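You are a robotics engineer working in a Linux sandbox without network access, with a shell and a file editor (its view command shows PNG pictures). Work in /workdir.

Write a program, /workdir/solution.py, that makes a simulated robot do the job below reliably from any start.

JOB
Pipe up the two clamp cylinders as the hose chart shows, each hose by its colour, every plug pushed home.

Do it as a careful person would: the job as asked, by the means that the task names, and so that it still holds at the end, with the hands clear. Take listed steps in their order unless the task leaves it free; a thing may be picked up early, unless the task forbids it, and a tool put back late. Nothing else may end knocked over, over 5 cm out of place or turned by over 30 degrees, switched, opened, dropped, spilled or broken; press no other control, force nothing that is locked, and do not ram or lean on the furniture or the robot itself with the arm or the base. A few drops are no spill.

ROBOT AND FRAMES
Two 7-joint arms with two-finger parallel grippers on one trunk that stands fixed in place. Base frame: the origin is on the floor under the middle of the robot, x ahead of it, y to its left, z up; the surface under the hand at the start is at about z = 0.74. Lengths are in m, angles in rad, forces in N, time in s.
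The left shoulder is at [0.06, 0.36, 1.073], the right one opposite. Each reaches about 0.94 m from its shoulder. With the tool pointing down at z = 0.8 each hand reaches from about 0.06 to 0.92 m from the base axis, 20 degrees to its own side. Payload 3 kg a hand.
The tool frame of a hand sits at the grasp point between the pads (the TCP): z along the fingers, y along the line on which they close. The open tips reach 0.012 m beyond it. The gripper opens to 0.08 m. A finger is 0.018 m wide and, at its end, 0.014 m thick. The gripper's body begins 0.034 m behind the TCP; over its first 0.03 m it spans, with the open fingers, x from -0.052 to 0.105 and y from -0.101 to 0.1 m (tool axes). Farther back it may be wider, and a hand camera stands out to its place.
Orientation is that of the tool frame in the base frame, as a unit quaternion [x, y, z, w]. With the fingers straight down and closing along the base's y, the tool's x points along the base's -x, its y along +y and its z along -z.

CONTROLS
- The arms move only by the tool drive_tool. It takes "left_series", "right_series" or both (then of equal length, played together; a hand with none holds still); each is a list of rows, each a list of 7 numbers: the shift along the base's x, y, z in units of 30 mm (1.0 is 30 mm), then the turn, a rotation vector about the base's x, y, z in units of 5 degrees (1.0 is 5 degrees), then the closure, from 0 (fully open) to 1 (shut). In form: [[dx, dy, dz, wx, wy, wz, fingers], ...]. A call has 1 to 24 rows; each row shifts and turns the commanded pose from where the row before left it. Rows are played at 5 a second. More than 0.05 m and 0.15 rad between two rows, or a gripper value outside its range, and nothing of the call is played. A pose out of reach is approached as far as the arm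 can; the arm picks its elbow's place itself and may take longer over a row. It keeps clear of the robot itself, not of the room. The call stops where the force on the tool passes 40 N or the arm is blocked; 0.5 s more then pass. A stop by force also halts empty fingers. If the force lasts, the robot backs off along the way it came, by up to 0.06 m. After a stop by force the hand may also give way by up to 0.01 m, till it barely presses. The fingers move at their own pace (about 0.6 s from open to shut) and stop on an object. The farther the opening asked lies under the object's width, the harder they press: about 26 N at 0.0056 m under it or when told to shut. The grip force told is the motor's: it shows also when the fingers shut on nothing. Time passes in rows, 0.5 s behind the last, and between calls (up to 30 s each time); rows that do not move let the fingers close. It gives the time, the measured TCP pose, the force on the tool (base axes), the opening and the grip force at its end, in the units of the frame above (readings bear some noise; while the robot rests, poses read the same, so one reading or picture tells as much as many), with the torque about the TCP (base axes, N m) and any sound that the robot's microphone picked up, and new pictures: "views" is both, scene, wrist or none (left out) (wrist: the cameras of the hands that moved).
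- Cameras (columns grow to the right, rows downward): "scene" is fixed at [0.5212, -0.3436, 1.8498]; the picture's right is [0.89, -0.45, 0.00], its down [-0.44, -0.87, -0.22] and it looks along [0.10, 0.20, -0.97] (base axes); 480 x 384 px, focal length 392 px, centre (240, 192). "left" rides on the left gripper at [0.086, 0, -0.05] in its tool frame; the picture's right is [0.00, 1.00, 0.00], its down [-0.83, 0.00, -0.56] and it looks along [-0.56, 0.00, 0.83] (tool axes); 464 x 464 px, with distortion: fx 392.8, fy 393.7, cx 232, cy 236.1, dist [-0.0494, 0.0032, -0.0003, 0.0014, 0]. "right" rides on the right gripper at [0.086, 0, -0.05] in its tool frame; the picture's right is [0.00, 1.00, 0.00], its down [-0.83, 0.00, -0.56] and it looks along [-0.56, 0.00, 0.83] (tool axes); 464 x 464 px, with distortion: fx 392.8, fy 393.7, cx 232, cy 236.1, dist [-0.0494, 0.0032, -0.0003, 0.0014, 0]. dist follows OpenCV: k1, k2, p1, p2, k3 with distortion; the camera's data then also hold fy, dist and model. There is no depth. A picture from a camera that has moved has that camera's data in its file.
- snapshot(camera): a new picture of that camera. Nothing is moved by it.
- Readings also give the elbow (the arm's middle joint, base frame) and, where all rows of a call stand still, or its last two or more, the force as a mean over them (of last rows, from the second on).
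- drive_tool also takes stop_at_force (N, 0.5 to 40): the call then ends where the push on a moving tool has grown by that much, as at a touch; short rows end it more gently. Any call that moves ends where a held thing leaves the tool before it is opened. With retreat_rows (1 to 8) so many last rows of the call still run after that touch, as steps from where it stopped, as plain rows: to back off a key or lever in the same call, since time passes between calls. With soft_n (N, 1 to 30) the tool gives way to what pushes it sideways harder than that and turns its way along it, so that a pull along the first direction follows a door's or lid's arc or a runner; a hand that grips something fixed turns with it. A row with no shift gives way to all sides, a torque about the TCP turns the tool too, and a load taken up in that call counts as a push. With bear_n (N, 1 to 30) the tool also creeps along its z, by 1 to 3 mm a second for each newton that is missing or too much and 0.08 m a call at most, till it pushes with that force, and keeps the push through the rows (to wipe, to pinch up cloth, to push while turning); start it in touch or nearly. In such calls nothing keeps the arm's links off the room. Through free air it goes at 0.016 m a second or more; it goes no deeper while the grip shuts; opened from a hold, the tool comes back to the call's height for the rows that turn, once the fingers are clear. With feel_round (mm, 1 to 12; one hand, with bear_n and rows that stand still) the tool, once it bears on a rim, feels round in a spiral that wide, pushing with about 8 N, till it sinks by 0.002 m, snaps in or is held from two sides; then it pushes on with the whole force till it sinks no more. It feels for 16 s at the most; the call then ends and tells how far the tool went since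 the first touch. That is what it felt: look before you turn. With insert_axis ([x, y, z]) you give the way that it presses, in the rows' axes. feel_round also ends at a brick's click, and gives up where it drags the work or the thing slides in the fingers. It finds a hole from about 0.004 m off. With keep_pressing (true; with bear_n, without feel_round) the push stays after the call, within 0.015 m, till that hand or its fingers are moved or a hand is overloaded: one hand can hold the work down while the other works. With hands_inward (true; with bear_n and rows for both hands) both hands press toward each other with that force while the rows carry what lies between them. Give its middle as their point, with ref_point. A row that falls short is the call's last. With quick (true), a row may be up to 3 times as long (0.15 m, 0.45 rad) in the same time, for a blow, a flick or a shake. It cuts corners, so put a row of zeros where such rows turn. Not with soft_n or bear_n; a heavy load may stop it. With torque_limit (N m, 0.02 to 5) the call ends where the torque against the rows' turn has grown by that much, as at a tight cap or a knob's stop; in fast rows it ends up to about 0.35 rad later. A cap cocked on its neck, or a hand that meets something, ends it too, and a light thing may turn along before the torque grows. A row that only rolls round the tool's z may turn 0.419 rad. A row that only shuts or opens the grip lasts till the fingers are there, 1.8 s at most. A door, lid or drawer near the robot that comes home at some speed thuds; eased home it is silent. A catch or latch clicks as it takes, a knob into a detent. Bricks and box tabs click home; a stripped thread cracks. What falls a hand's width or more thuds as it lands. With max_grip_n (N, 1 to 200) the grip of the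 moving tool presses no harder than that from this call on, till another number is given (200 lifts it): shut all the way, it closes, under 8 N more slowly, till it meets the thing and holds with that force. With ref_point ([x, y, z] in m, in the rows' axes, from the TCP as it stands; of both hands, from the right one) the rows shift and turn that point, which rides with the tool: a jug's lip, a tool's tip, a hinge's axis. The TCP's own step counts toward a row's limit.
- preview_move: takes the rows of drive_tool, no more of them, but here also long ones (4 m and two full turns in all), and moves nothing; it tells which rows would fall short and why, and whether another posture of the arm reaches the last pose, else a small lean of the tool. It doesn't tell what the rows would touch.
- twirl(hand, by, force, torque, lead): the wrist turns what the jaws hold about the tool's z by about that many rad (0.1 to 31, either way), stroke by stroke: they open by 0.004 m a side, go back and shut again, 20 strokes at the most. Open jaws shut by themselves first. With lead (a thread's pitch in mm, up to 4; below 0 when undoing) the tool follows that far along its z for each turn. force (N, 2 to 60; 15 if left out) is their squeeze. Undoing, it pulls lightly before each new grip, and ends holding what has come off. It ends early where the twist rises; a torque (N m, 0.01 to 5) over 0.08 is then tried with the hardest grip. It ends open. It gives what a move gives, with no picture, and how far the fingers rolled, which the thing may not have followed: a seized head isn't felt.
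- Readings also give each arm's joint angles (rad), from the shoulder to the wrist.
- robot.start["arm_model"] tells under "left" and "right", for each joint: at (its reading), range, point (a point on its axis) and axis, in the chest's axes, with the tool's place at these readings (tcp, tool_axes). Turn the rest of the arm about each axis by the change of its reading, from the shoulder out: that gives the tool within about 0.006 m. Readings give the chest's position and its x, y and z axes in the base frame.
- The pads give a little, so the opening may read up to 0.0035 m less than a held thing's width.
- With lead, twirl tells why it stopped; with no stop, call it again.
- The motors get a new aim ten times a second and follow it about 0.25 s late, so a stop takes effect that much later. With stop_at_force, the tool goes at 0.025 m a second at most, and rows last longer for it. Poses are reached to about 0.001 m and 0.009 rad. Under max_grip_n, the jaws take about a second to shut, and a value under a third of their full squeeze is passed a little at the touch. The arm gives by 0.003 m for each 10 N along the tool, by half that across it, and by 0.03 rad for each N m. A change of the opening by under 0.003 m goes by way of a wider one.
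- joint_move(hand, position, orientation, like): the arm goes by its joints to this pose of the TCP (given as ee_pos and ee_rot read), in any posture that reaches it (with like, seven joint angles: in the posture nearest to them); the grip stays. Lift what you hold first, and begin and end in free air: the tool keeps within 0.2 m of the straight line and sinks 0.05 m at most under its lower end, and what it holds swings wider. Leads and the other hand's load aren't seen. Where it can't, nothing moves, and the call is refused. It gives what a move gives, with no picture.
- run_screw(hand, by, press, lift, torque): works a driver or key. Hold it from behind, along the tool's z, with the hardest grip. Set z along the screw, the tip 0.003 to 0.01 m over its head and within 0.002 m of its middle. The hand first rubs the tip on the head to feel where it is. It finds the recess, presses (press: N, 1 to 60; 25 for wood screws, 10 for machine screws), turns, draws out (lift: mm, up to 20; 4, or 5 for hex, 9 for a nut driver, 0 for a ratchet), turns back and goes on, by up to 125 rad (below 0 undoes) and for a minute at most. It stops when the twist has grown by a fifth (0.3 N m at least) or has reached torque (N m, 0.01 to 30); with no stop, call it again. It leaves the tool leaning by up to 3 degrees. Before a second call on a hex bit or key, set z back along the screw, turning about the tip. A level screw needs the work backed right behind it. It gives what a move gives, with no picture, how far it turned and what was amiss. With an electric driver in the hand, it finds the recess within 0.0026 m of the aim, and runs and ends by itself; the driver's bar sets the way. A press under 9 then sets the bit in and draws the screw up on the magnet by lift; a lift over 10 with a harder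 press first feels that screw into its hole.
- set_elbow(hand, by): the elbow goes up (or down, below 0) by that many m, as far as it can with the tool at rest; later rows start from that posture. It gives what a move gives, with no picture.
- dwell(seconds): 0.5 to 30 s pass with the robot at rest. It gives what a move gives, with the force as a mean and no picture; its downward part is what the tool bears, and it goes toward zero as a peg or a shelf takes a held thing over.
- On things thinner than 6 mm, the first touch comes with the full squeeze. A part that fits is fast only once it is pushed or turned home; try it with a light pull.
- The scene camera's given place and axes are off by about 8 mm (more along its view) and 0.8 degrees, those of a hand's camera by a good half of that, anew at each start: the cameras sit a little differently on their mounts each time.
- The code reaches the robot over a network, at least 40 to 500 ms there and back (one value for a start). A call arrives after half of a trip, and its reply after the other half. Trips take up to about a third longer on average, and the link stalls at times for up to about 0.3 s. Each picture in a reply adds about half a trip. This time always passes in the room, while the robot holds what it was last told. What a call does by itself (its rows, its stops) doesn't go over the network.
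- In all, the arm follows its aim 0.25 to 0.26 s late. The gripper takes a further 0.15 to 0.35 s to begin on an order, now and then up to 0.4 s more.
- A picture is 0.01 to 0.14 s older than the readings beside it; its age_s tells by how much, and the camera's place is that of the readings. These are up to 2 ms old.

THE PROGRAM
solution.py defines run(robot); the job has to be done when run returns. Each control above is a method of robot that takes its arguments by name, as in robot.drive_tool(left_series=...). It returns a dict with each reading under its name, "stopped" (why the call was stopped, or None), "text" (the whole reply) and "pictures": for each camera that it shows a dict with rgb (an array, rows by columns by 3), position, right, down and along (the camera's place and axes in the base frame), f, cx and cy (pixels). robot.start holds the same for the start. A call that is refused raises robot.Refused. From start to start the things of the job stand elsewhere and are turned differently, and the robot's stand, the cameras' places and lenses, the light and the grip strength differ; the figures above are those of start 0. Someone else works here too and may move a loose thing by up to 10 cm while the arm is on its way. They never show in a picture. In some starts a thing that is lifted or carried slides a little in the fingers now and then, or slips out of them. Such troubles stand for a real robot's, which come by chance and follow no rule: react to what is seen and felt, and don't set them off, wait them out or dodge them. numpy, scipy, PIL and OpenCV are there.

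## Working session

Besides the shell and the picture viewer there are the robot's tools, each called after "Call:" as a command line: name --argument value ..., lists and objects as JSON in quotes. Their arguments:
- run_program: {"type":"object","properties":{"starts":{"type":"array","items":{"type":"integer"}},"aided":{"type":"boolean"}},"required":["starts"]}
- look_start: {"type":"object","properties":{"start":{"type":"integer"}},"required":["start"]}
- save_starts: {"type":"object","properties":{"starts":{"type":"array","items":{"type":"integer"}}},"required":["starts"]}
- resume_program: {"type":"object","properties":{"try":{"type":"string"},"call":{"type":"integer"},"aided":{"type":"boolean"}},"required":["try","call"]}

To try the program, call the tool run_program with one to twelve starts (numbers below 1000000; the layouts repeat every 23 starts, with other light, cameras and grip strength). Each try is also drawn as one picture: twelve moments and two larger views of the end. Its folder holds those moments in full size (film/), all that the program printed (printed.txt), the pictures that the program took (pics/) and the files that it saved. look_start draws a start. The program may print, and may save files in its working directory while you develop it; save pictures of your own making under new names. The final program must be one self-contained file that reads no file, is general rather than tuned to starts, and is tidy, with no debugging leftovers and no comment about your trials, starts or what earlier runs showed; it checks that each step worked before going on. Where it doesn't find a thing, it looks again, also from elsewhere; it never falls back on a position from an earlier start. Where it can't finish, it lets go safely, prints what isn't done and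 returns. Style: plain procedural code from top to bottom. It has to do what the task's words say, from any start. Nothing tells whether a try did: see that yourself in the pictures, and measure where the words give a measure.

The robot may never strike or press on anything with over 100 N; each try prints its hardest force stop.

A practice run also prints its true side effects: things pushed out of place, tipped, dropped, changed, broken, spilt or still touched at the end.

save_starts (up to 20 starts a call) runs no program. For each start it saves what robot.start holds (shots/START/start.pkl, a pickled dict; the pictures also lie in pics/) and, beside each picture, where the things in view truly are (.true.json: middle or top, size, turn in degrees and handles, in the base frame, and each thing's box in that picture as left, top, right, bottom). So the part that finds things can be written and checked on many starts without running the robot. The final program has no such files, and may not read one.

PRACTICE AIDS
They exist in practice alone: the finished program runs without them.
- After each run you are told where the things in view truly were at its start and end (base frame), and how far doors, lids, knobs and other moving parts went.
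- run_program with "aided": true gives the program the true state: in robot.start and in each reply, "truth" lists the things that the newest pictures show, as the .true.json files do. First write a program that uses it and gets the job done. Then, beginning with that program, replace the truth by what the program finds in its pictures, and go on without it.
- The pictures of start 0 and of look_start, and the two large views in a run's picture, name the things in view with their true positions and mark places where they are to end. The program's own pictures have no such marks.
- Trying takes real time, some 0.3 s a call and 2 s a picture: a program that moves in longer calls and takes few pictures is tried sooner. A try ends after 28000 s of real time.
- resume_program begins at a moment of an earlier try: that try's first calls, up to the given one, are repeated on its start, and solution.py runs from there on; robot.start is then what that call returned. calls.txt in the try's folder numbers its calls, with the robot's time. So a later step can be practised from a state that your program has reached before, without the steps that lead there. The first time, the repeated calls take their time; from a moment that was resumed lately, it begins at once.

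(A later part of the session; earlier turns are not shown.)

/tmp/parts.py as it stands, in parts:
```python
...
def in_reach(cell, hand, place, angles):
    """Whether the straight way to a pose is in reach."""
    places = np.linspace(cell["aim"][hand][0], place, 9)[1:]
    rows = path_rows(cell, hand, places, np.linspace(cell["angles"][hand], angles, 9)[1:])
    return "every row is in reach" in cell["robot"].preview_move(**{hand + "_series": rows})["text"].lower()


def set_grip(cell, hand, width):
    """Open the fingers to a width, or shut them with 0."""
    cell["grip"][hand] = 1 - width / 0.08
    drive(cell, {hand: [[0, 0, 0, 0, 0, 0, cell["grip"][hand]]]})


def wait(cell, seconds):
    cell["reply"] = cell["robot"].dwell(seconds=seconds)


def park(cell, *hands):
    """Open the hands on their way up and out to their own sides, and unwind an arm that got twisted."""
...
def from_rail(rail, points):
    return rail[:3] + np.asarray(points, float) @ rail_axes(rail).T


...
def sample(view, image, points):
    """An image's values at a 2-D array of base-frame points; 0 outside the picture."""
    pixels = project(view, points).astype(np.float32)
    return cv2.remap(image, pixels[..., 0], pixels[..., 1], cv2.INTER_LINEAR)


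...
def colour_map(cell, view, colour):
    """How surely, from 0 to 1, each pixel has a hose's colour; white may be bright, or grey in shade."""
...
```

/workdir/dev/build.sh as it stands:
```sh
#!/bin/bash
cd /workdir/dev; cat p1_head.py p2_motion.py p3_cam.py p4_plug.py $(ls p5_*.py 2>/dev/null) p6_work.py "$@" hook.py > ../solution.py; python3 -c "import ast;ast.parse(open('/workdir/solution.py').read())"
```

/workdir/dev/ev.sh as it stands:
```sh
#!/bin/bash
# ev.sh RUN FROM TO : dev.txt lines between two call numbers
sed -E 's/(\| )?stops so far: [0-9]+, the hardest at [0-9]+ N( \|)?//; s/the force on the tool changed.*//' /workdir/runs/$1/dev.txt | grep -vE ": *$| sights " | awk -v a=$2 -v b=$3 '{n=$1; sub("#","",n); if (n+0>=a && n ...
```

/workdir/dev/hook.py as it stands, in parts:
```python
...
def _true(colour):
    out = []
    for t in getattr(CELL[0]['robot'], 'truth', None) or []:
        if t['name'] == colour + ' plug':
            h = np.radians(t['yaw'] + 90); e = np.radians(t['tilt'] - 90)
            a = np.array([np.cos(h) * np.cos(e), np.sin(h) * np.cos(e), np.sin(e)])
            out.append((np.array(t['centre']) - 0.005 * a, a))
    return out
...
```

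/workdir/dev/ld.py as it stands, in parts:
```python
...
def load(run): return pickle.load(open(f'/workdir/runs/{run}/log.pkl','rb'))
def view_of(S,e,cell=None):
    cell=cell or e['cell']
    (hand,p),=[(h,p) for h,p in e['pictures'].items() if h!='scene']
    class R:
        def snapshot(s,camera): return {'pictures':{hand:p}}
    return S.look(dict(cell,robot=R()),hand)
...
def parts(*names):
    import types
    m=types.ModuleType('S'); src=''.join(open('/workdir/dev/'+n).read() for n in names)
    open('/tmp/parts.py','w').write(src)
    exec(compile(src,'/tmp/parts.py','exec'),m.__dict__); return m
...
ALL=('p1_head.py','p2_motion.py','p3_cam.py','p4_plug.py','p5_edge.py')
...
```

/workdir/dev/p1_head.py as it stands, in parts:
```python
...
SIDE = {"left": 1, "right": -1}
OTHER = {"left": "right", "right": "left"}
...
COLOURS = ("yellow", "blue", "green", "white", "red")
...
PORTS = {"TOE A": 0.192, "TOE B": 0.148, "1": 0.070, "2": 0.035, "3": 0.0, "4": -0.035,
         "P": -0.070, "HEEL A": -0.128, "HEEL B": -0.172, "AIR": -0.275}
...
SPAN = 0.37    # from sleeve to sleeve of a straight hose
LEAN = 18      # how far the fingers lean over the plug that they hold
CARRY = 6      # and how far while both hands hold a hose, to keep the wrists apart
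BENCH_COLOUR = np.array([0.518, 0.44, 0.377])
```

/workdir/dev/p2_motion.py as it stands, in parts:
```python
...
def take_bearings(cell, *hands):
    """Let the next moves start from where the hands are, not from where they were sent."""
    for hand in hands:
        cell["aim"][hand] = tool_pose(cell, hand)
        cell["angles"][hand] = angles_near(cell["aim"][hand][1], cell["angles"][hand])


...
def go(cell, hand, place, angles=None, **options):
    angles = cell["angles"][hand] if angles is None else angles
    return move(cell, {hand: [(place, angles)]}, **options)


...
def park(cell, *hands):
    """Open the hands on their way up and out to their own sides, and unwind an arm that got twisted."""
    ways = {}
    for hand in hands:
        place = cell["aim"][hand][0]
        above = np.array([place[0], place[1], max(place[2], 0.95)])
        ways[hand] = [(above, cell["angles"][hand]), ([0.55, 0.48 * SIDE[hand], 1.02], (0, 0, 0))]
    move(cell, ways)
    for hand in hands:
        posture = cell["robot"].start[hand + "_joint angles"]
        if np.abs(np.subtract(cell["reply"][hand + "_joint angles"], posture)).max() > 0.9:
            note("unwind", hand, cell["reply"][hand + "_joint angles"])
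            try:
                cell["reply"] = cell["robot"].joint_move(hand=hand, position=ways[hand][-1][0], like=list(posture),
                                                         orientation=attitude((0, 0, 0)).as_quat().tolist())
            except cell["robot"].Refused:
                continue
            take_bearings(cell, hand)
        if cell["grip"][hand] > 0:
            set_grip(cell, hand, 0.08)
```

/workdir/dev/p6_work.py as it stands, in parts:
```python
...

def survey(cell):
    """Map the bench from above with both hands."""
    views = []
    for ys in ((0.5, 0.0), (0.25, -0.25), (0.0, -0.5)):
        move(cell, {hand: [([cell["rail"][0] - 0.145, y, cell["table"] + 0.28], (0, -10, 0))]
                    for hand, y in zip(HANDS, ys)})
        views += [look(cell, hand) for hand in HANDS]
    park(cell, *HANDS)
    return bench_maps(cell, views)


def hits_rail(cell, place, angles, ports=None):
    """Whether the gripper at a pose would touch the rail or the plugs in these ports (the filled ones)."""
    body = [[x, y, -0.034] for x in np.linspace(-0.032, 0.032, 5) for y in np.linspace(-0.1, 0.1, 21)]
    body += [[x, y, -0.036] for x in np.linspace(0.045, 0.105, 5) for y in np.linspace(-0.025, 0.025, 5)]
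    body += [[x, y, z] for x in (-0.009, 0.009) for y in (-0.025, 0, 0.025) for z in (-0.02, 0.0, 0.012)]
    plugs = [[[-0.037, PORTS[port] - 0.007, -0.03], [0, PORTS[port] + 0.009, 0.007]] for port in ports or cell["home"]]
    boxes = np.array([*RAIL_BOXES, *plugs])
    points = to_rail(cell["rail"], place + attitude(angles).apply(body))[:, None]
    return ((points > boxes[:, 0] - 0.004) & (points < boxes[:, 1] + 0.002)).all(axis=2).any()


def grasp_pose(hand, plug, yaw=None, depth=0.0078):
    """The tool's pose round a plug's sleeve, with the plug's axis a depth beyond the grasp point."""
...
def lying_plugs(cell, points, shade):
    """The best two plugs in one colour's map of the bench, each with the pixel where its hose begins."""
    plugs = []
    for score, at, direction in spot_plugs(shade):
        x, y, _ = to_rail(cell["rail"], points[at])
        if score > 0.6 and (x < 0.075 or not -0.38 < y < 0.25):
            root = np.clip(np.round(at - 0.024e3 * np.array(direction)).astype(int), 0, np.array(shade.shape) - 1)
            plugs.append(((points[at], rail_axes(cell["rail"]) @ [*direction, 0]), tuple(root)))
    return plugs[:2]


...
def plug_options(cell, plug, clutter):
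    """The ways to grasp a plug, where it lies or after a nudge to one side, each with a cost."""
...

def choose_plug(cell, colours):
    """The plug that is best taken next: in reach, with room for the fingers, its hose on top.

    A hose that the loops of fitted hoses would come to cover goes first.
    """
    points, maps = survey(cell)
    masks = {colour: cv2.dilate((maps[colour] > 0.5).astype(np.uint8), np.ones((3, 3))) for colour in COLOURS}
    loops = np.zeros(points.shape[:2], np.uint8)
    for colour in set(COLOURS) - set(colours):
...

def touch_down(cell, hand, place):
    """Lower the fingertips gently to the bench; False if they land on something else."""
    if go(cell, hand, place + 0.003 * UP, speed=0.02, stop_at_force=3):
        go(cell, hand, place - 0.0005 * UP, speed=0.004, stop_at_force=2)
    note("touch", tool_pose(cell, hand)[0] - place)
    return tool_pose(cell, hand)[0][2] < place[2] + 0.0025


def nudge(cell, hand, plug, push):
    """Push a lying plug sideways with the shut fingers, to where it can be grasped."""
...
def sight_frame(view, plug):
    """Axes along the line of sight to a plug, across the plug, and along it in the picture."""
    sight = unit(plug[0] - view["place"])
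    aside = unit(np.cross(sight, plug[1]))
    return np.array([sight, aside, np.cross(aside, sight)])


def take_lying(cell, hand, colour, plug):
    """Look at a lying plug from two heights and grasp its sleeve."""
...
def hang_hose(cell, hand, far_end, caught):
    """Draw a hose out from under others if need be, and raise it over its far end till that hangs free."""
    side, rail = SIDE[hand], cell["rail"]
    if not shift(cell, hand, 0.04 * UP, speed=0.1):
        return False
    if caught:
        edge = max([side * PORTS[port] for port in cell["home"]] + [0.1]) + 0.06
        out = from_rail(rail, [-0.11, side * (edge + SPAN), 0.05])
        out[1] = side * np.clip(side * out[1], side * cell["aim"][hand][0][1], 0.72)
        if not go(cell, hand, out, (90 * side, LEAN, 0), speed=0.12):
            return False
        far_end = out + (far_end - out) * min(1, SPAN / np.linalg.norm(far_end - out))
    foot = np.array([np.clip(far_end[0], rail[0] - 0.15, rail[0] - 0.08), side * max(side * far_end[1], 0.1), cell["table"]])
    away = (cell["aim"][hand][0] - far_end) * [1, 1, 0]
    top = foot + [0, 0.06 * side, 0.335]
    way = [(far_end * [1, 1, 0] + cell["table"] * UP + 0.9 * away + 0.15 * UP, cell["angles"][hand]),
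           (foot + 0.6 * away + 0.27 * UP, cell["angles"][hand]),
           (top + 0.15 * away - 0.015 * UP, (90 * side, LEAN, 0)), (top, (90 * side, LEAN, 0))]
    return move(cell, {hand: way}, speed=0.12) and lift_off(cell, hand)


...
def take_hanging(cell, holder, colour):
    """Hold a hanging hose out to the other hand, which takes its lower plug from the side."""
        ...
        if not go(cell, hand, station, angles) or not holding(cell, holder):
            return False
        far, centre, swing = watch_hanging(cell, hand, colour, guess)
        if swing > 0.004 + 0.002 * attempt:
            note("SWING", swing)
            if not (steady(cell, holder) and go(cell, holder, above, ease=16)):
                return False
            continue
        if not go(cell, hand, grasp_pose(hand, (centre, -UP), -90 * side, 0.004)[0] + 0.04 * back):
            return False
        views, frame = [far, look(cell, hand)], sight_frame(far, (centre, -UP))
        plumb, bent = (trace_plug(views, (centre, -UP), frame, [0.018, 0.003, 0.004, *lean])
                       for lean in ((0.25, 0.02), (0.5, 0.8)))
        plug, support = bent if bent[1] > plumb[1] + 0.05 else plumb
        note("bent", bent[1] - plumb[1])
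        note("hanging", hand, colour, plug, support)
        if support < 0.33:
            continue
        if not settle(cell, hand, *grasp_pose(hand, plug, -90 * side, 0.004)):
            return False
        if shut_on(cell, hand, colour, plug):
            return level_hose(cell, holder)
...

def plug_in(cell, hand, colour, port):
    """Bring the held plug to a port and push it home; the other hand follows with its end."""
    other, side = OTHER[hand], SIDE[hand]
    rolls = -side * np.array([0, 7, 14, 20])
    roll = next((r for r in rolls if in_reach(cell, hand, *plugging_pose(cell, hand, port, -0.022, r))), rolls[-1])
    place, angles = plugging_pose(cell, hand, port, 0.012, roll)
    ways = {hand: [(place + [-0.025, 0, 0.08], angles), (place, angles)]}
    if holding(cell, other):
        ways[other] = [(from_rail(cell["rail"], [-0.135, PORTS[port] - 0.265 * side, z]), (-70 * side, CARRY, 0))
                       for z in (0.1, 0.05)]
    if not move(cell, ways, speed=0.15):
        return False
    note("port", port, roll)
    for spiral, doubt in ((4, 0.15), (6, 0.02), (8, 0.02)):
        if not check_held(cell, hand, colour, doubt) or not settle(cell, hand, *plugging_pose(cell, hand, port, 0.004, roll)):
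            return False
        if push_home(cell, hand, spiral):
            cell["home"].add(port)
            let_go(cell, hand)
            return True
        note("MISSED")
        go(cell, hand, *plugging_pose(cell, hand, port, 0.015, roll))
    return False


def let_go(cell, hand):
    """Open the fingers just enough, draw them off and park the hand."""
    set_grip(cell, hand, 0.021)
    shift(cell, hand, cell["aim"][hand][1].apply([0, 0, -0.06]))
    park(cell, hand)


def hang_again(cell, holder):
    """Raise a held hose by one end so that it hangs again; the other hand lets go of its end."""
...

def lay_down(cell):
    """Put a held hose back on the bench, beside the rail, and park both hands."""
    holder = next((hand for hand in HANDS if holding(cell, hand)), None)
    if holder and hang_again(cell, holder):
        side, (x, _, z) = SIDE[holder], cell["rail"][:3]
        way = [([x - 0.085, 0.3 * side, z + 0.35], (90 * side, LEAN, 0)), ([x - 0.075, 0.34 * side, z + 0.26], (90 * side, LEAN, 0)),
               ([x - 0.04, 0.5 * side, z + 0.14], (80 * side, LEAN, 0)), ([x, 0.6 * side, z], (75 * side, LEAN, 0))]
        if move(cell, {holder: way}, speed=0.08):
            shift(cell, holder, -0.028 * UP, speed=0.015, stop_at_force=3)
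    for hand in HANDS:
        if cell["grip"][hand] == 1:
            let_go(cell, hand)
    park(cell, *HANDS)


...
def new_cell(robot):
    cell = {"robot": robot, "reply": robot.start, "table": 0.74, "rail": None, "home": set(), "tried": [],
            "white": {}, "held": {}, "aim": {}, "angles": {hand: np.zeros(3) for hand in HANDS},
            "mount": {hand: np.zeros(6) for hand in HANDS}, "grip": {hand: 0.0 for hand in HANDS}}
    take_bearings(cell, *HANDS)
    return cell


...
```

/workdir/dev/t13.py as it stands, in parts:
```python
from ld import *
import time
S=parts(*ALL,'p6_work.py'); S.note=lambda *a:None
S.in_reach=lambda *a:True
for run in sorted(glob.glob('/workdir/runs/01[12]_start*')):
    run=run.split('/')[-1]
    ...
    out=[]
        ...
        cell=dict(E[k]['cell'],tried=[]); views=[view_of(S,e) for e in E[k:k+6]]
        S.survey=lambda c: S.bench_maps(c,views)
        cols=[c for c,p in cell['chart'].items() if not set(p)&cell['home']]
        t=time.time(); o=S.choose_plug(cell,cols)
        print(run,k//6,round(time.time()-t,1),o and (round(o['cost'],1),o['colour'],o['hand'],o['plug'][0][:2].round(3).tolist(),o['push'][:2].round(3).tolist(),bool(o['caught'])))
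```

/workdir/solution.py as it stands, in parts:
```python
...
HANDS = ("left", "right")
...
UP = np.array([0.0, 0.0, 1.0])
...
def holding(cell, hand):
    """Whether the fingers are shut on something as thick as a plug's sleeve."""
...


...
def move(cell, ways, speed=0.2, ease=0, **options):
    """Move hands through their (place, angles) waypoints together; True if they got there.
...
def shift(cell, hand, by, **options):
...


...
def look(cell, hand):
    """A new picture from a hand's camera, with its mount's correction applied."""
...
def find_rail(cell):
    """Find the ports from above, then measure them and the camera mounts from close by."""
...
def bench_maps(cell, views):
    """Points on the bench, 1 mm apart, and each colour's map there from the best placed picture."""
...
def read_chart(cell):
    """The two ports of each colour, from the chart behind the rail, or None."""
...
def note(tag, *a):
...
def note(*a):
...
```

```bash
cd /workdir/dev && python3 - <<'EOF'
s=open('p6_work.py').read()
s=s.replace('''        if not go(cell, hand, grasp_pose(hand, (centre, -UP), -90 * side, 0.004)[0] + 0.04 * back):
            return False
        views, frame = [far, look(cell, hand)], sight_frame(far, (centre, -UP))
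''','''        views, frame = [far], sight_frame(far, (centre, -UP))
        for turn, distance in ((35, 0.07), (0, 0.04)):
            if not go(cell, hand, *grasp_pose(hand, (centre, -UP), -(90 + turn) * side, distance)):
                return False
            views.append(look(cell, hand))
''')
s=s.replace('bent[1] > plumb[1] + 0.05','bent[1] > plumb[1] + 0.08')
s=s.replace('''"white": {}, "held": {},''','''"posture": {hand: robot.start[hand + "_joint angles"] for hand in HANDS},
            "white": {}, "held": {},''')
open('p6_work.py','w').write(s)
s=open('p2_motion.py').read()
s=s.replace('cell["robot"].start[hand + "_joint angles"]','cell["posture"][hand]')
open('p2_motion.py','w').write(s)
EOF
./ev.sh 014_start1010 50 125 120 | grep -vE "pull|believed|held"; sed -n '88,104p' ../runs/014_start1010/calls.txt | tr '\n' ';'
cat > mkres.py <<'EOF'
# mkres.py RUN N script.py : builds solution.py that resumes with the cell logged at or before call N and runs script's main(cell)
import sys,pickle,base64,subprocess
run,n,script=sys.argv[1],int(sys.argv[2]),sys.argv[3]
L=pickle.load(open(f'/workdir/runs/{run}/log.pkl','rb'))
c=[e for e in L if e['n']<=n][-1]['cell']
c.setdefault('posture',{h:L[0]['last'][h+'_joint angles'] for h in ('left','right')})
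open('/tmp/res.py','w').write(open(script).read()+f'''

def run(robot):
    import pickle,base64
    cell=new_cell(robot)
    cell.update(pickle.loads(base64.b64decode({base64.b64encode(pickle.dumps(c))!r})))
    for h in HANDS:
        w=robot.start[h+'_width']; cell['grip'][h]=1 if w<0.016 else 1-min(w,0.08)/0.08
        cell['angles'][h]=np.array([0.,0,0]) if w>0.07 else cell['angles'][h]
    take_bearings(cell,*HANDS)
    main(cell)
''')
subprocess.run(['./build.sh','/tmp/res.py'])
EOF
```

```text
#53 t=75.9 choice {'hand': 'left', 'plug': ([0.5988, 0.4156, 0.7478], [0.0018, 1.0, 0.0]), 'push': [-0.0, 0.0, 0.0], 'sa
#57 t=86.4 lying left green q=0.53 c=[598.8 416.5 746.2] a=[-2. 88.  0.]  ERR [-0.3  0.5 -0.8] ang [0. 0. 0.]
#61 t=91.8 touch [-0.0004, 0.0001, 0.0001]
#75 t=117.8 bent 0.020600000396370888
#75 t=117.8 hanging right green q=0.52 c=[641.3 104.8 844.4] a=[  2.  -0. -88.]  ERR [-0.7  0.6 -1.5] ang [2. 2. 0.]
#83 t=133.5 port HEEL A 0
   #88 t=141.7 drive_tool: the right tool went since the first touch: [0.0063, 0.0, 0.0001] | heard: snap | stopped in r
#88 t=141.7 pushed 5 [-0.016, -0.1282, 0.0003]
#97 t=156.0 port 3 0
   #102 t=163.9 drive_tool: the left tool went since the first touch: [0.0067, 0.0, 0.0003] | heard: snap | stopped in r
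#102 t=163.9 pushed 5 [-0.0178, -0.0003, 0.0007]
#120 t=185.9 choice {'hand': 'left', 'plug': ([0.6607, 0.4025, 0.7478], [0.0018, 1.0, 0.0]), 'push': [-0.0, 0.0, 0.0], '
#124 t=196.9 lying left blue q=0.58 c=[661.  403.5 746.3] a=[-1. 89.  0.]  ERR [-0.1  0.5 -0.7] ang [-0. -0.  0.]
88 141.7 s drive_tool;89 142.5 s drive_tool;90 143.3 s drive_tool;91 144.1 s drive_tool;92 145.3 s drive_tool;93 146.4 s drive_tool;94 150.4 s drive_tool;95 152.5 s drive_tool;96 152.6 s preview_move;97 156.0 s drive_tool;98 156.1 s snapshot;99 158.1 s drive_tool;100 158.8 s drive_tool;101 159.7 s drive_tool;102 163.9 s drive_tool;103 164.7 s drive_tool;104 165.4 s drive_tool;
```

```bash
cd /workdir/dev && cat > /tmp/s6a.py <<'EOF'
def main(cell):
    r=cell["robot"]
    cell["home"].add("HEEL A")
    set_grip(cell,"left",0.03); park(cell,"left"); wait(cell,3)
    r.snapshot(camera="scene"); T=_true("green"); print([(t[0].round(3).tolist(),t[1].round(2).tolist()) for t in T])
    y=from_rail(cell["rail"],[0,PORTS["HEEL A"],0])[1]
    for hand,yaw in (("right",180),("left",-180)):
        print(hand,go(cell,hand,[0.45,y,0.9],(yaw,-30,0)),cell["reply"][hand+"_joint angles"])
        look(cell,hand)
        for pitch in (-72,-55):
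            ok=[in_reach(cell,hand,*grasp_pose(hand,(np.array([0.52,yy,0.59]),-UP),yaw,0.004)[:1],np.array([yaw,pitch,0])) for yy in (-0.35,-0.2,0,0.15,0.27)]
            print(pitch,ok)
        p,a=grasp_pose(hand,(np.array([0.51,y,0.6]),-UP),yaw,0.11)
        print(go(cell,hand,p,a),cell["reply"][hand+"_joint angles"],cell["reply"][hand+"_elbow"])
        look(cell,hand); T=_true("green"); print([(t[0].round(3).tolist(),t[1].round(2).tolist()) for t in T])
        r.snapshot(camera="scene")
        go(cell,hand,[0.42,y,0.9],(yaw,-30,0)); park(cell,hand)
EOF
python3 mkres.py 014_start1010 98 /tmp/s6a.py
```

```text
(no output)
```

Call:
resume_program --try "014_start1010" --call 95 --aided true

```text
start 1010: the program ran to its end; ended at 202 s after 43 calls; force stops 0; side effects: none; picture: runs/015_start1010/film.png
truly, at the start (base frame, m): blue hose middle [0.669, 0.223, 0.744]; blue plug middle [0.661, 0.408, 0.747], turned 1.0 degrees; blue plug middle [0.669, 0.037, 0.747], turned -177.0 degrees; yellow hose middle [0.619, -0.239, 0.743]; yellow plug middle [0.586, -0.057, 0.747], turned 9.0 degrees; yellow plug middle [0.644, -0.423, 0.747], turned -171.0 degrees; green hose middle [0.61, 0.236, 0.743]; green plug middle [0.599, 0.421, 0.747], turned 2.0 degrees; green plug middle [0.611, 0.051, 0.747], turned -178.0 degrees; white hose middle [0.701, -0.283, 0.743]; white plug middle [0.705, -0.098, 0.747], turned -2.0 degrees; white plug middle [0.693, -0.468, 0.747], turned 178.0 degrees; red hose middle [0.681, 0.163, 0.743]; red plug middle [0.723, 0.343, 0.747], turned -14.0 degrees; red plug middle [0.632, -0.016, 0.747], turned 165.0 degrees
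truly, at the end (base frame, m): blue hose middle [0.669, 0.223, 0.744]; blue plug middle [0.661, 0.408, 0.747], turned 1.0 degrees; blue plug middle [0.669, 0.037, 0.747], turned -177.0 degrees; yellow hose middle [0.619, -0.239, 0.743]; yellow plug middle [0.586, -0.057, 0.747], turned 9.0 degrees; yellow plug middle [0.644, -0.423, 0.747], turned -171.0 degrees; green hose middle [0.638, -0.049, 0.756]; green plug middle [0.752, -0.158, 0.786], turned -91.0 degrees; white hose middle [0.701, -0.283, 0.743]; white plug middle [0.705, -0.098, 0.747], turned -2.0 degrees; white plug middle [0.693, -0.468, 0.747], turned 178.0 degrees; red hose middle [0.681, 0.163, 0.743]; red plug middle [0.723, 0.343, 0.747], turned -14.0 degrees; red plug middle [0.632, -0.016, 0.747], turned 165.0 degrees
[([0.615, 0.119, 0.747], [0.41, 0.91, 0.0]), ([0.747, -0.158, 0.786], [1.0, -0.02, -0.03])]
right True [0.358, -0.019, 0.01, 2.669, -1.583, 0.183, -1.236]
-72 [True, True, True, True, False]
-55 [False, True, True, True, True]
False [0.649, 0.808, 0.127, 2.541, -2.414, 1.354, 0.07] [0.2835, -0.1804, 1.2324]
[([0.615, 0.119, 0.747], [0.41, 0.91, 0.0]), ([0.747, -0.158, 0.786], [1.0, -0.02, -0.03])]
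left True [0.93, 0.449, 0.044, 1.984, -0.892, 0.581, -1.449]
-72 [False, True, True, True, True]
-55 [False, True, True, True, True]
False [1.4, 1.051, -0.237, 1.758, -1.641, 0.883, -0.354] [0.131, 0.0549, 1.1595]
[([0.747, -0.158, 0.786], [1.0, -0.02, -0.03])]
real s 29 pics 7
```

```bash
cd /workdir/dev && cut -c1-260 ../runs/015_start1010/dev.txt; cat > /tmp/s6b.py <<'EOF'
def main(cell):
    r=cell["robot"]
    cell["home"].add("HEEL A")
    set_grip(cell,"left",0.04); wait(cell,1); park(cell,"left"); wait(cell,3)
    r.snapshot(camera="scene"); T=_true("green"); print([(t[0].round(3).tolist(),t[1].round(2).tolist()) for t in T])
    y=from_rail(cell["rail"],[0,PORTS["HEEL A"],0])[1]
    hand="right"
    for yaw,pl,pi in ((180,[0.42,y,0.8],-40),(135,[0.44,y-0.05,0.76],-50),(100,[0.46,y-0.08,0.76],-60)):
        print(go(cell,hand,pl,(yaw,pi,0)))
        look(cell,hand); T=_true("green"); print([(t[0].round(3).tolist(),t[1].round(2).tolist()) for t in T])
    go(cell,hand,[0.42,y,0.9],(90,0,0)); park(cell,hand)
EOF
python3 mkres.py 014_start1010 98 /tmp/s6b.py
```

```text
   #19 t=173.6 drive_tool: right hand out of reach, approached as far as the arm can: row 7 (row 7: the arm would meet the robot's body; short by 0.04 m and 0.105 rad)
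   #38 t=192.8 drive_tool: left hand out of reach, approached as far as the arm can: row 7 (row 7: the arm would meet the robot's body; short by 0.037 m and 0.105 rad)
```

Call:
resume_program --try "014_start1010" --call 97 --aided true

```text
start 1010: the program ran to its end; ended at 187 s after 15 calls; force stops 0; side effects: none; picture: runs/016_start1010/film.png
truly, at the start (base frame, m): blue hose middle [0.669, 0.223, 0.744]; blue plug middle [0.661, 0.408, 0.747], turned 1.0 degrees; blue plug middle [0.669, 0.037, 0.747], turned -177.0 degrees; yellow hose middle [0.619, -0.239, 0.743]; yellow plug middle [0.586, -0.057, 0.747], turned 9.0 degrees; yellow plug middle [0.644, -0.423, 0.747], turned -171.0 degrees; green hose middle [0.61, 0.236, 0.743]; green plug middle [0.599, 0.421, 0.747], turned 2.0 degrees; green plug middle [0.611, 0.051, 0.747], turned -178.0 degrees; white hose middle [0.701, -0.283, 0.743]; white plug middle [0.705, -0.098, 0.747], turned -2.0 degrees; white plug middle [0.693, -0.468, 0.747], turned 178.0 degrees; red hose middle [0.681, 0.163, 0.743]; red plug middle [0.723, 0.343, 0.747], turned -14.0 degrees; red plug middle [0.632, -0.016, 0.747], turned 165.0 degrees
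truly, at the end (base frame, m): blue hose middle [0.669, 0.223, 0.744]; blue plug middle [0.663, 0.408, 0.747], turned 1.0 degrees; blue plug middle [0.67, 0.037, 0.747], turned -176.0 degrees; yellow hose middle [0.619, -0.24, 0.743]; yellow plug middle [0.586, -0.057, 0.747], turned 8.0 degrees; yellow plug middle [0.644, -0.423, 0.747], turned -171.0 degrees; green hose middle [0.645, -0.09, 0.758]; green plug middle [0.712, 0.024, 0.747], turned -79.0 degrees; green plug middle [0.752, -0.158, 0.785], turned -90.0 degrees; white hose middle [0.701, -0.283, 0.743]; white plug middle [0.705, -0.098, 0.747], turned -2.0 degrees; white plug middle [0.693, -0.468, 0.747], turned 178.0 degrees; red hose middle [0.681, 0.163, 0.743]; red plug middle [0.72, 0.344, 0.747], turned -14.0 degrees; red plug middle [0.626, -0.014, 0.747], turned 162.0 degrees
[([0.707, 0.023, 0.747], [0.98, 0.19, 0.0]), ([0.747, -0.158, 0.785], [1.0, 0.0, -0.03])]
True
[([0.707, 0.023, 0.747], [0.98, 0.19, 0.0]), ([0.747, -0.158, 0.785], [1.0, 0.0, -0.03])]
True
[([0.707, 0.023, 0.747], [0.98, 0.19, 0.0]), ([0.747, -0.158, 0.785], [1.0, 0.0, -0.03])]
True
[([0.707, 0.023, 0.747], [0.98, 0.19, 0.0]), ([0.747, -0.158, 0.785], [1.0, 0.0, -0.03])]
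real s 17 pics 4
```

```bash
cd /workdir/dev; cat > t15.py <<'EOF'
from ld import *
import collections
S=parts(*ALL,'p6_work.py'); S.note=lambda *a:None
def seen(cell,views,colour,port):
    x,y=np.meshgrid(np.linspace(-0.024,-0.014,6),np.linspace(-0.003,0.003,4))
    pts=S.from_rail(cell['rail'],np.dstack([x,y+S.PORTS[port],0*x+0.004]))
    return max(S.sample(v,S.colour_map(cell,v,colour),pts).mean() for v in views)
D=collections.defaultdict(list)
for run in sorted(glob.glob('/workdir/runs/01[24]_start*')):
    run=run.split('/')[-1]
    L=load(run); E=[e for e in L if 'survey' in e['stack']]
    for k in range(0,len(E),6):
        cell=E[k]['cell']; views=[view_of(S,e) for e in E[k:k+6]]
        for c,ps in cell['chart'].items():
            for p in ps: D[c,p in cell['home']].append(seen(cell,views,c,p))
for k in sorted(D): v=np.sort(D[k]); print(k,len(v),v[:4].round(2),v[-4:].round(2))
EOF
python3 t15.py
```

```text
('blue', False) 98 [0. 0. 0. 0.] [0. 0. 0. 0.]
('blue', True) 100 [1. 1. 1. 1.] [1. 1. 1. 1.]
('green', False) 46 [0. 0. 0. 0.] [0. 0. 0. 0.]
('green', True) 152 [1. 1. 1. 1.] [1. 1. 1. 1.]
('red', False) 158 [0. 0. 0. 0.] [0. 0. 0. 0.]
('red', True) 40 [1. 1. 1. 1.] [1. 1. 1. 1.]
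('white', False) 130 [0.13 0.19 0.21 0.26] [1. 1. 1. 1.]
('white', True) 68 [1. 1. 1. 1.] [1. 1. 1. 1.]
('yellow', False) 130 [0. 0. 0. 0.] [0. 0. 0. 0.]
('yellow', True) 68 [1. 1. 1. 1.] [1. 1. 1. 1.]
```

```bash
cd /workdir/dev && python3 - <<'EOF'
s=open('t15.py').read()
a=s.index('    x,y=np'); b=s.index('D=coll')
s=s[:a]+'''    x,y=np.meshgrid([-0.05,-0.02],np.linspace(-0.008,0.008,17))
    pts=S.from_rail(cell['rail'],np.dstack([x,y+S.PORTS[port],0*x]))
    return max(S.sample(v,S.colour_map(cell,v,colour),pts).max(axis=0).min() for v in views)
'''+s[b:]
open('t15.py','w').write(s)
EOF
python3 t15.py
```

```text
('blue', False) 98 [0. 0. 0. 0.] [0. 0. 0. 0.]
('blue', True) 100 [1. 1. 1. 1.] [1. 1. 1. 1.]
('green', False) 46 [0. 0. 0. 0.] [0. 0. 0. 0.]
('green', True) 152 [1. 1. 1. 1.] [1. 1. 1. 1.]
('red', False) 158 [0. 0. 0. 0.] [0. 0. 0. 0.]
('red', True) 40 [1. 1. 1. 1.] [1. 1. 1. 1.]
('white', False) 130 [0. 0. 0. 0.] [0.02 0.04 0.05 0.07]
('white', True) 68 [1. 1. 1. 1.] [1. 1. 1. 1.]
('yellow', False) 130 [0. 0. 0. 0.] [0. 0. 0. 0.]
('yellow', True) 68 [1. 1. 1. 1.] [1. 1. 1. 1.]
```

```bash
cd /workdir/dev && python3 - <<'EOF'
s=open('p6_work.py').read()

a=s.index('def survey'); b=s.index('def hits_rail')
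s=s[:a]+'''def survey(cell, back, aside):
    """Pictures of the whole bench from above; a filled port that doesn't show its hose counts as empty again."""
    views = []
    for ys in ((0.5, 0.0), (0.25, -0.25), (0.0, -0.5)):
        move(cell, {hand: [([cell["rail"][0] - back, y + aside, cell["table"] + 0.28], (0, -10, 0))]
                    for hand, y in zip(HANDS, ys)})
        views += [look(cell, hand) for hand in HANDS]
    park(cell, *HANDS)
    x, y = np.meshgrid([-0.05, -0.02], np.linspace(-0.008, 0.008, 17))
    for colour in COLOURS:
        for port in filled_ports(cell, colour):
            points = from_rail(cell["rail"], np.dstack([x, y + PORTS[port], 0 * x]))
            if max(sample(v, colour_map(cell, v, colour), points).max(axis=0).min() for v in views) < 0.4:
                note("EMPTY AGAIN", port)
                cell["home"].remove(port)
    return views


def filled_ports(cell, colour):
    return [port for port in cell["chart"][colour] if port in cell["home"]]


def open_colours(cell):
    return [colour for colour in COLOURS if len(filled_ports(cell, colour)) < 2]


'''+s[b:]

a=s.index('def choose_plug'); b=s.index('def touch_down')
s=s[:a]+'''def choose_plug(cell, views):
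    """The plug that is best taken next: in reach, with room for the fingers, its hose on top.

    A half-fitted hose goes first, then one that the loops of fitted hoses would come to cover.
    """
    points, maps = bench_maps(cell, views)
    masks = {colour: cv2.dilate((maps[colour] > 0.5).astype(np.uint8), np.ones((3, 3))) for colour in COLOURS}
    loops = np.max([masks[colour] * bool(filled_ports(cell, colour)) for colour in COLOURS], axis=0)
    clutter = points[np.max(list(maps.values()), axis=0) > 0.5]
    options = []
    for colour in open_colours(cell):
        filled = filled_ports(cell, colour)
        ends = lying_plugs(cell, points, maps[colour])[:2 - len(filled)]
        pieces = cv2.connectedComponents(masks[colour] | loops)[1]
        labels = {pieces[root] for _, root in ends}
        on_top = len(ends) == 2 and len(labels) == 1 and 0 not in labels
        caught = not on_top or (loops & np.isin(pieces, list(labels))).any()
        ways = []
        for (centre, axis), _ in ends:
            far_end = max([plug[0] for plug, _ in ends], key=lambda p: np.linalg.norm(p - centre))
            far_end = far_end if len(ends) == 2 else centre - SPAN * axis
            near = clutter[np.linalg.norm(clutter - centre, axis=1) < 0.13]
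            near = near[np.abs((near - centre) @ np.cross(UP, axis)) > 0.0095]
            ways += [dict(way, colour=colour, caught=caught, far_end=far_end)
                     for way in plug_options(cell, (centre, axis), near)]
        rank = 2 * (not on_top) + 3 * max(abs(PORTS[port]) for port in cell["chart"][colour])
        rank -= 4 * (not any(way["safe"] for way in ways)) + 8 * len(filled)
        options += [dict(way, cost=way["cost"] + rank) for way in ways]
    for option in sorted(options, key=lambda o: o["cost"]):
        if in_reach(cell, option["hand"], *grasp_pose(option["hand"], option["plug"])):
            return option
    return None


'''+s[b:]
s=s.replace('''    """The best two plugs in one colour's map of the bench, each with the pixel where its hose begins."""''','''    """The plugs in one colour's map of the bench, the surest first, each with the pixel where its hose begins."""''')
s=s.replace('    return plugs[:2]\n','    return plugs\n')

# guarded drag
s=s.replace('''    side, rail = SIDE[hand], cell["rail"]
    if not shift(cell, hand, 0.04 * UP, speed=0.1):
        return False
    if caught:''','''    side, rail = SIDE[hand], cell["rail"]
    if caught:''')
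s=s.replace('''(90 * side, LEAN, 0), speed=0.12):
            return False
        far_end = out''','''(90 * side, LEAN, 0), speed=0.12, stop_at_force=8):
            return False
        far_end = out''')

a=s.index('def plug_in'); b=s.index('def let_go')
body=s[a:b].replace('''        ways[other] = [(from_rail(cell["rail"], [-0.135, PORTS[port] - 0.265 * side, z]), (-70 * side, CARRY, 0))
                       for z in (0.1, 0.05)]
''','''        ways[other] = [beside_port(cell, port, -side, height) for height in (0.1, 0.05)]
''')
s=s[:a]+'''def beside_port(cell, port, side, height):
    """An easy pose for the free end of a hose that is plugged into a port."""
    return from_rail(cell["rail"], [-0.135, PORTS[port] + 0.265 * side, height]), (70 * side, CARRY, 0)


'''+body+s[b:]

a=s.index('def lay_down')
s=s[:a]+'''def lay_down(cell, colour):
    """Put what a hand still holds of a hose back on the bench, well clear of its edge, and park both hands."""
    holder = next((hand for hand in HANDS if holding(cell, hand)), None)
    if holder:
        side, (x, _, z) = SIDE[holder], cell["rail"][:3]
        filled = filled_ports(cell, colour)
        if filled:
            side = np.sign(sum(PORTS[port] - PORTS[filled[0]] for port in cell["chart"][colour]))
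            way = [beside_port(cell, filled[0], side, height) for height in (0.08, 0)]
        elif cell["aim"][holder][0][2] < z + 0.08 and not holding(cell, OTHER[holder]):
            way = []
        else:
            hang_again(cell, holder)
            way = [([x + dx, y * side, z + dz], (yaw * side, LEAN, 0)) for dx, y, dz, yaw in
                   ((-0.085, 0.3, 0.35, 90), (-0.075, 0.34, 0.26, 90), (-0.04, 0.5, 0.14, 80), (0, 0.6, 0, 75))]
        if not way or move(cell, {holder: way}, speed=0.08):
            go(cell, holder, [*cell["aim"][holder][0][:2], cell["table"] + 0.016], speed=0.02, stop_at_force=3)
    for hand in HANDS:
        if cell["grip"][hand] == 1:
            let_go(cell, hand)
    park(cell, *HANDS)


def fit_hose(cell, choice):
    """Pick a hose up by the chosen plug and plug in its loose ends."""
    colour, holder = choice["colour"], choice["hand"]
    if not take_lying(cell, holder, colour, choice["plug"]) or not shift(cell, holder, 0.04 * UP, speed=0.1):
        return False
    empty = [port for port in cell["chart"][colour] if port not in cell["home"]]
    if len(empty) == 1:
        return plug_in(cell, holder, colour, empty[0])
    if not hang_hose(cell, holder, choice["far_end"], choice["caught"]):
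        return False
    ports = dict(zip(HANDS, sorted(empty, key=PORTS.get, reverse=True)))
    first, second = sorted(HANDS, key=lambda h: -SIDE[h] * from_rail(cell["rail"], [0, PORTS[ports[h]], 0])[1])
    for _ in range(3):
        if take_hanging(cell, holder, colour) and plug_in(cell, first, colour, ports[first]):
            return holding(cell, second) and plug_in(cell, second, colour, ports[second])
        holder = next((hand for hand in (second, first) if holding(cell, hand)), None)
        note("RETRY", holder)
        if holder is None or not hang_again(cell, holder):
            break
    return False


def fit_hoses(cell):
    """Look the bench over and deal with one hose after another, till all are fitted or none can be taken."""
    vantage = 0
    for _ in range(30):
        views = survey(cell, *VANTAGES[vantage])
        if not open_colours(cell):
            return
        choice = choose_plug(cell, views)
        if choice is None:
            note("NO CHOICE")
            vantage += 1
            if vantage == len(VANTAGES):
                return
            continue
        vantage = 0
        note("choice", choice)
        cell["tried"].append((choice["plug"][0], choice["push"]))
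        if choice["push"].any():
            note("NUDGE", choice["colour"], choice["plug"][0], choice["push"])
            nudge(cell, choice["hand"], choice["plug"], choice["push"])
        elif not fit_hose(cell, choice):
            note("FAILED", choice["colour"])
            lay_down(cell, choice["colour"])


def new_cell(robot):
    """All that the program knows about the robot and the bench."""
    cell = {"robot": robot, "reply": robot.start, "table": 0.74, "rail": None, "chart": None, "home": set(),
            "tried": [], "white": {}, "held": {}, "aim": {}, "angles": {hand: np.zeros(3) for hand in HANDS},
            "mount": {hand: np.zeros(6) for hand in HANDS}, "grip": {hand: 0.0 for hand in HANDS},
            "posture": {hand: robot.start[hand + "_joint angles"] for hand in HANDS}}
    take_bearings(cell, *HANDS)
    return cell


def run(robot):
    cell = new_cell(robot)
    if not any(find_rail(cell) for _ in range(2)):
        print("Not done: the ports were not found, so no hose is fitted.")
        return
    cell["chart"] = read_chart(cell)
    if cell["chart"] is None:
        print("Not done: the hose chart could not be read, so no hose is fitted.")
        return
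    fit_hoses(cell)
    for colour in open_colours(cell):
        empty = [port for port in cell["chart"][colour] if port not in cell["home"]]
        print(f"Not done: the {colour} hose is not home in {' and '.join(empty)}.")
    if not open_colours(cell):
        print("All five hoses are fitted as the chart shows.")
'''
open('p6_work.py','w').write(s)
s=open('p1_head.py').read()
s=s.replace('BENCH_COLOUR =','VANTAGES = ((0.145, 0.0), (0.21, 0.1), (0.1, -0.1))    # back from the rail and aside, to look the bench over\nBENCH_COLOUR =')
open('p1_head.py','w').write(s)
s=open('t13.py').read()
s=s.replace("        S.survey=lambda c: S.bench_maps(c,views)\n","").replace("S.choose_plug(cell,cols)","S.choose_plug(cell,views)")
open('t13.py','w').write(s)
EOF
grep -n "def hang_hose" -A22 p6_work.py; python3 t13.py | grep -E "start(10|13) "; ./build.sh; python3 -m pyflakes ../solution.py 2>&1 | head
```

```text
214:def hang_hose(cell, hand, far_end, caught):
215-    """Draw a hose out from under others if need be, and raise it over its far end till that hangs free."""
216-    side, rail = SIDE[hand], cell["rail"]
217-    if caught:
218-        edge = max([side * PORTS[port] for port in cell["home"]] + [0.1]) + 0.06
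219-        out = from_rail(rail, [-0.11, side * (edge + SPAN), 0.05])
220-        out[1] = side * np.clip(side * out[1], side * cell["aim"][hand][0][1], 0.72)
221-        if not go(cell, hand, out, (90 * side, LEAN, 0), speed=0.12, stop_at_force=8):
222-            return False
223-        far_end = out + (far_end - out) * min(1, SPAN / np.linalg.norm(far_end - out))
224-    foot = np.array([np.clip(far_end[0], rail[0] - 0.15, rail[0] - 0.08), side * max(side * far_end[1], 0.1), cell["table"]])
225-    away = (cell["aim"][hand][0] - far_end) * [1, 1, 0]
226-    top = foot + [0, 0.06 * side, 0.335]
227-    way = [(far_end * [1, 1, 0] + cell["table"] * UP + 0.9 * away + 0.15 * UP, cell["angles"][hand]),
228-           (foot + 0.6 * away + 0.27 * UP, cell["angles"][hand]),
229-           (top + 0.15 * away - 0.015 * UP, (90 * side, LEAN, 0)), (top, (90 * side, LEAN, 0))]
230-    return move(cell, {hand: way}, speed=0.12) and lift_off(cell, hand)
231-
232-
233-def lift_off(cell, hand):
234-    """Raise a hose that just touches the bench so slowly that it doesn't swing."""
235-    place = cell["aim"][hand][0]
236-    return go(cell, hand, [place[0], place[1], cell["table"] + 0.385], speed=0.012)
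012_start10 0 6.1 (np.float64(-2.9), 'white', 'left', [0.609, 0.073], [-0.0, -0.0], False)
012_start10 1 5.3 (np.float64(-2.9), 'white', 'left', [0.609, 0.072], [-0.0, -0.0], True)
012_start10 2 5.2 (np.float64(2.4), 'green', 'left', [0.69, 0.56], [-0.0, 0.0], True)
012_start10 3 4.9 (np.float64(-1.1), 'yellow', 'left', [0.663, 0.215], [-0.02, -0.0], True)
012_start10 4 4.8 (np.float64(3.7), 'yellow', 'right', [0.667, -0.145], [-0.07, -0.0], True)
012_start13 0 4.9 (np.float64(0.4), 'green', 'left', [0.578, 0.32], [-0.0, 0.0], False)
012_start13 1 4.5 (np.float64(0.4), 'blue', 'left', [0.773, 0.34], [-0.0, 0.0], False)
012_start13 2 4.7 (np.float64(0.5), 'white', 'right', [0.642, -0.48], [0.0, 0.0], True)
012_start13 3 4.9 (np.float64(-0.7), 'yellow', 'right', [0.697, -0.432], [-0.05, -0.004], True)
012_start13 4 4.9 (np.float64(-0.7), 'yellow', 'right', [0.696, -0.433], [-0.05, -0.004], True)
python3.13: No module named pyflakes
```

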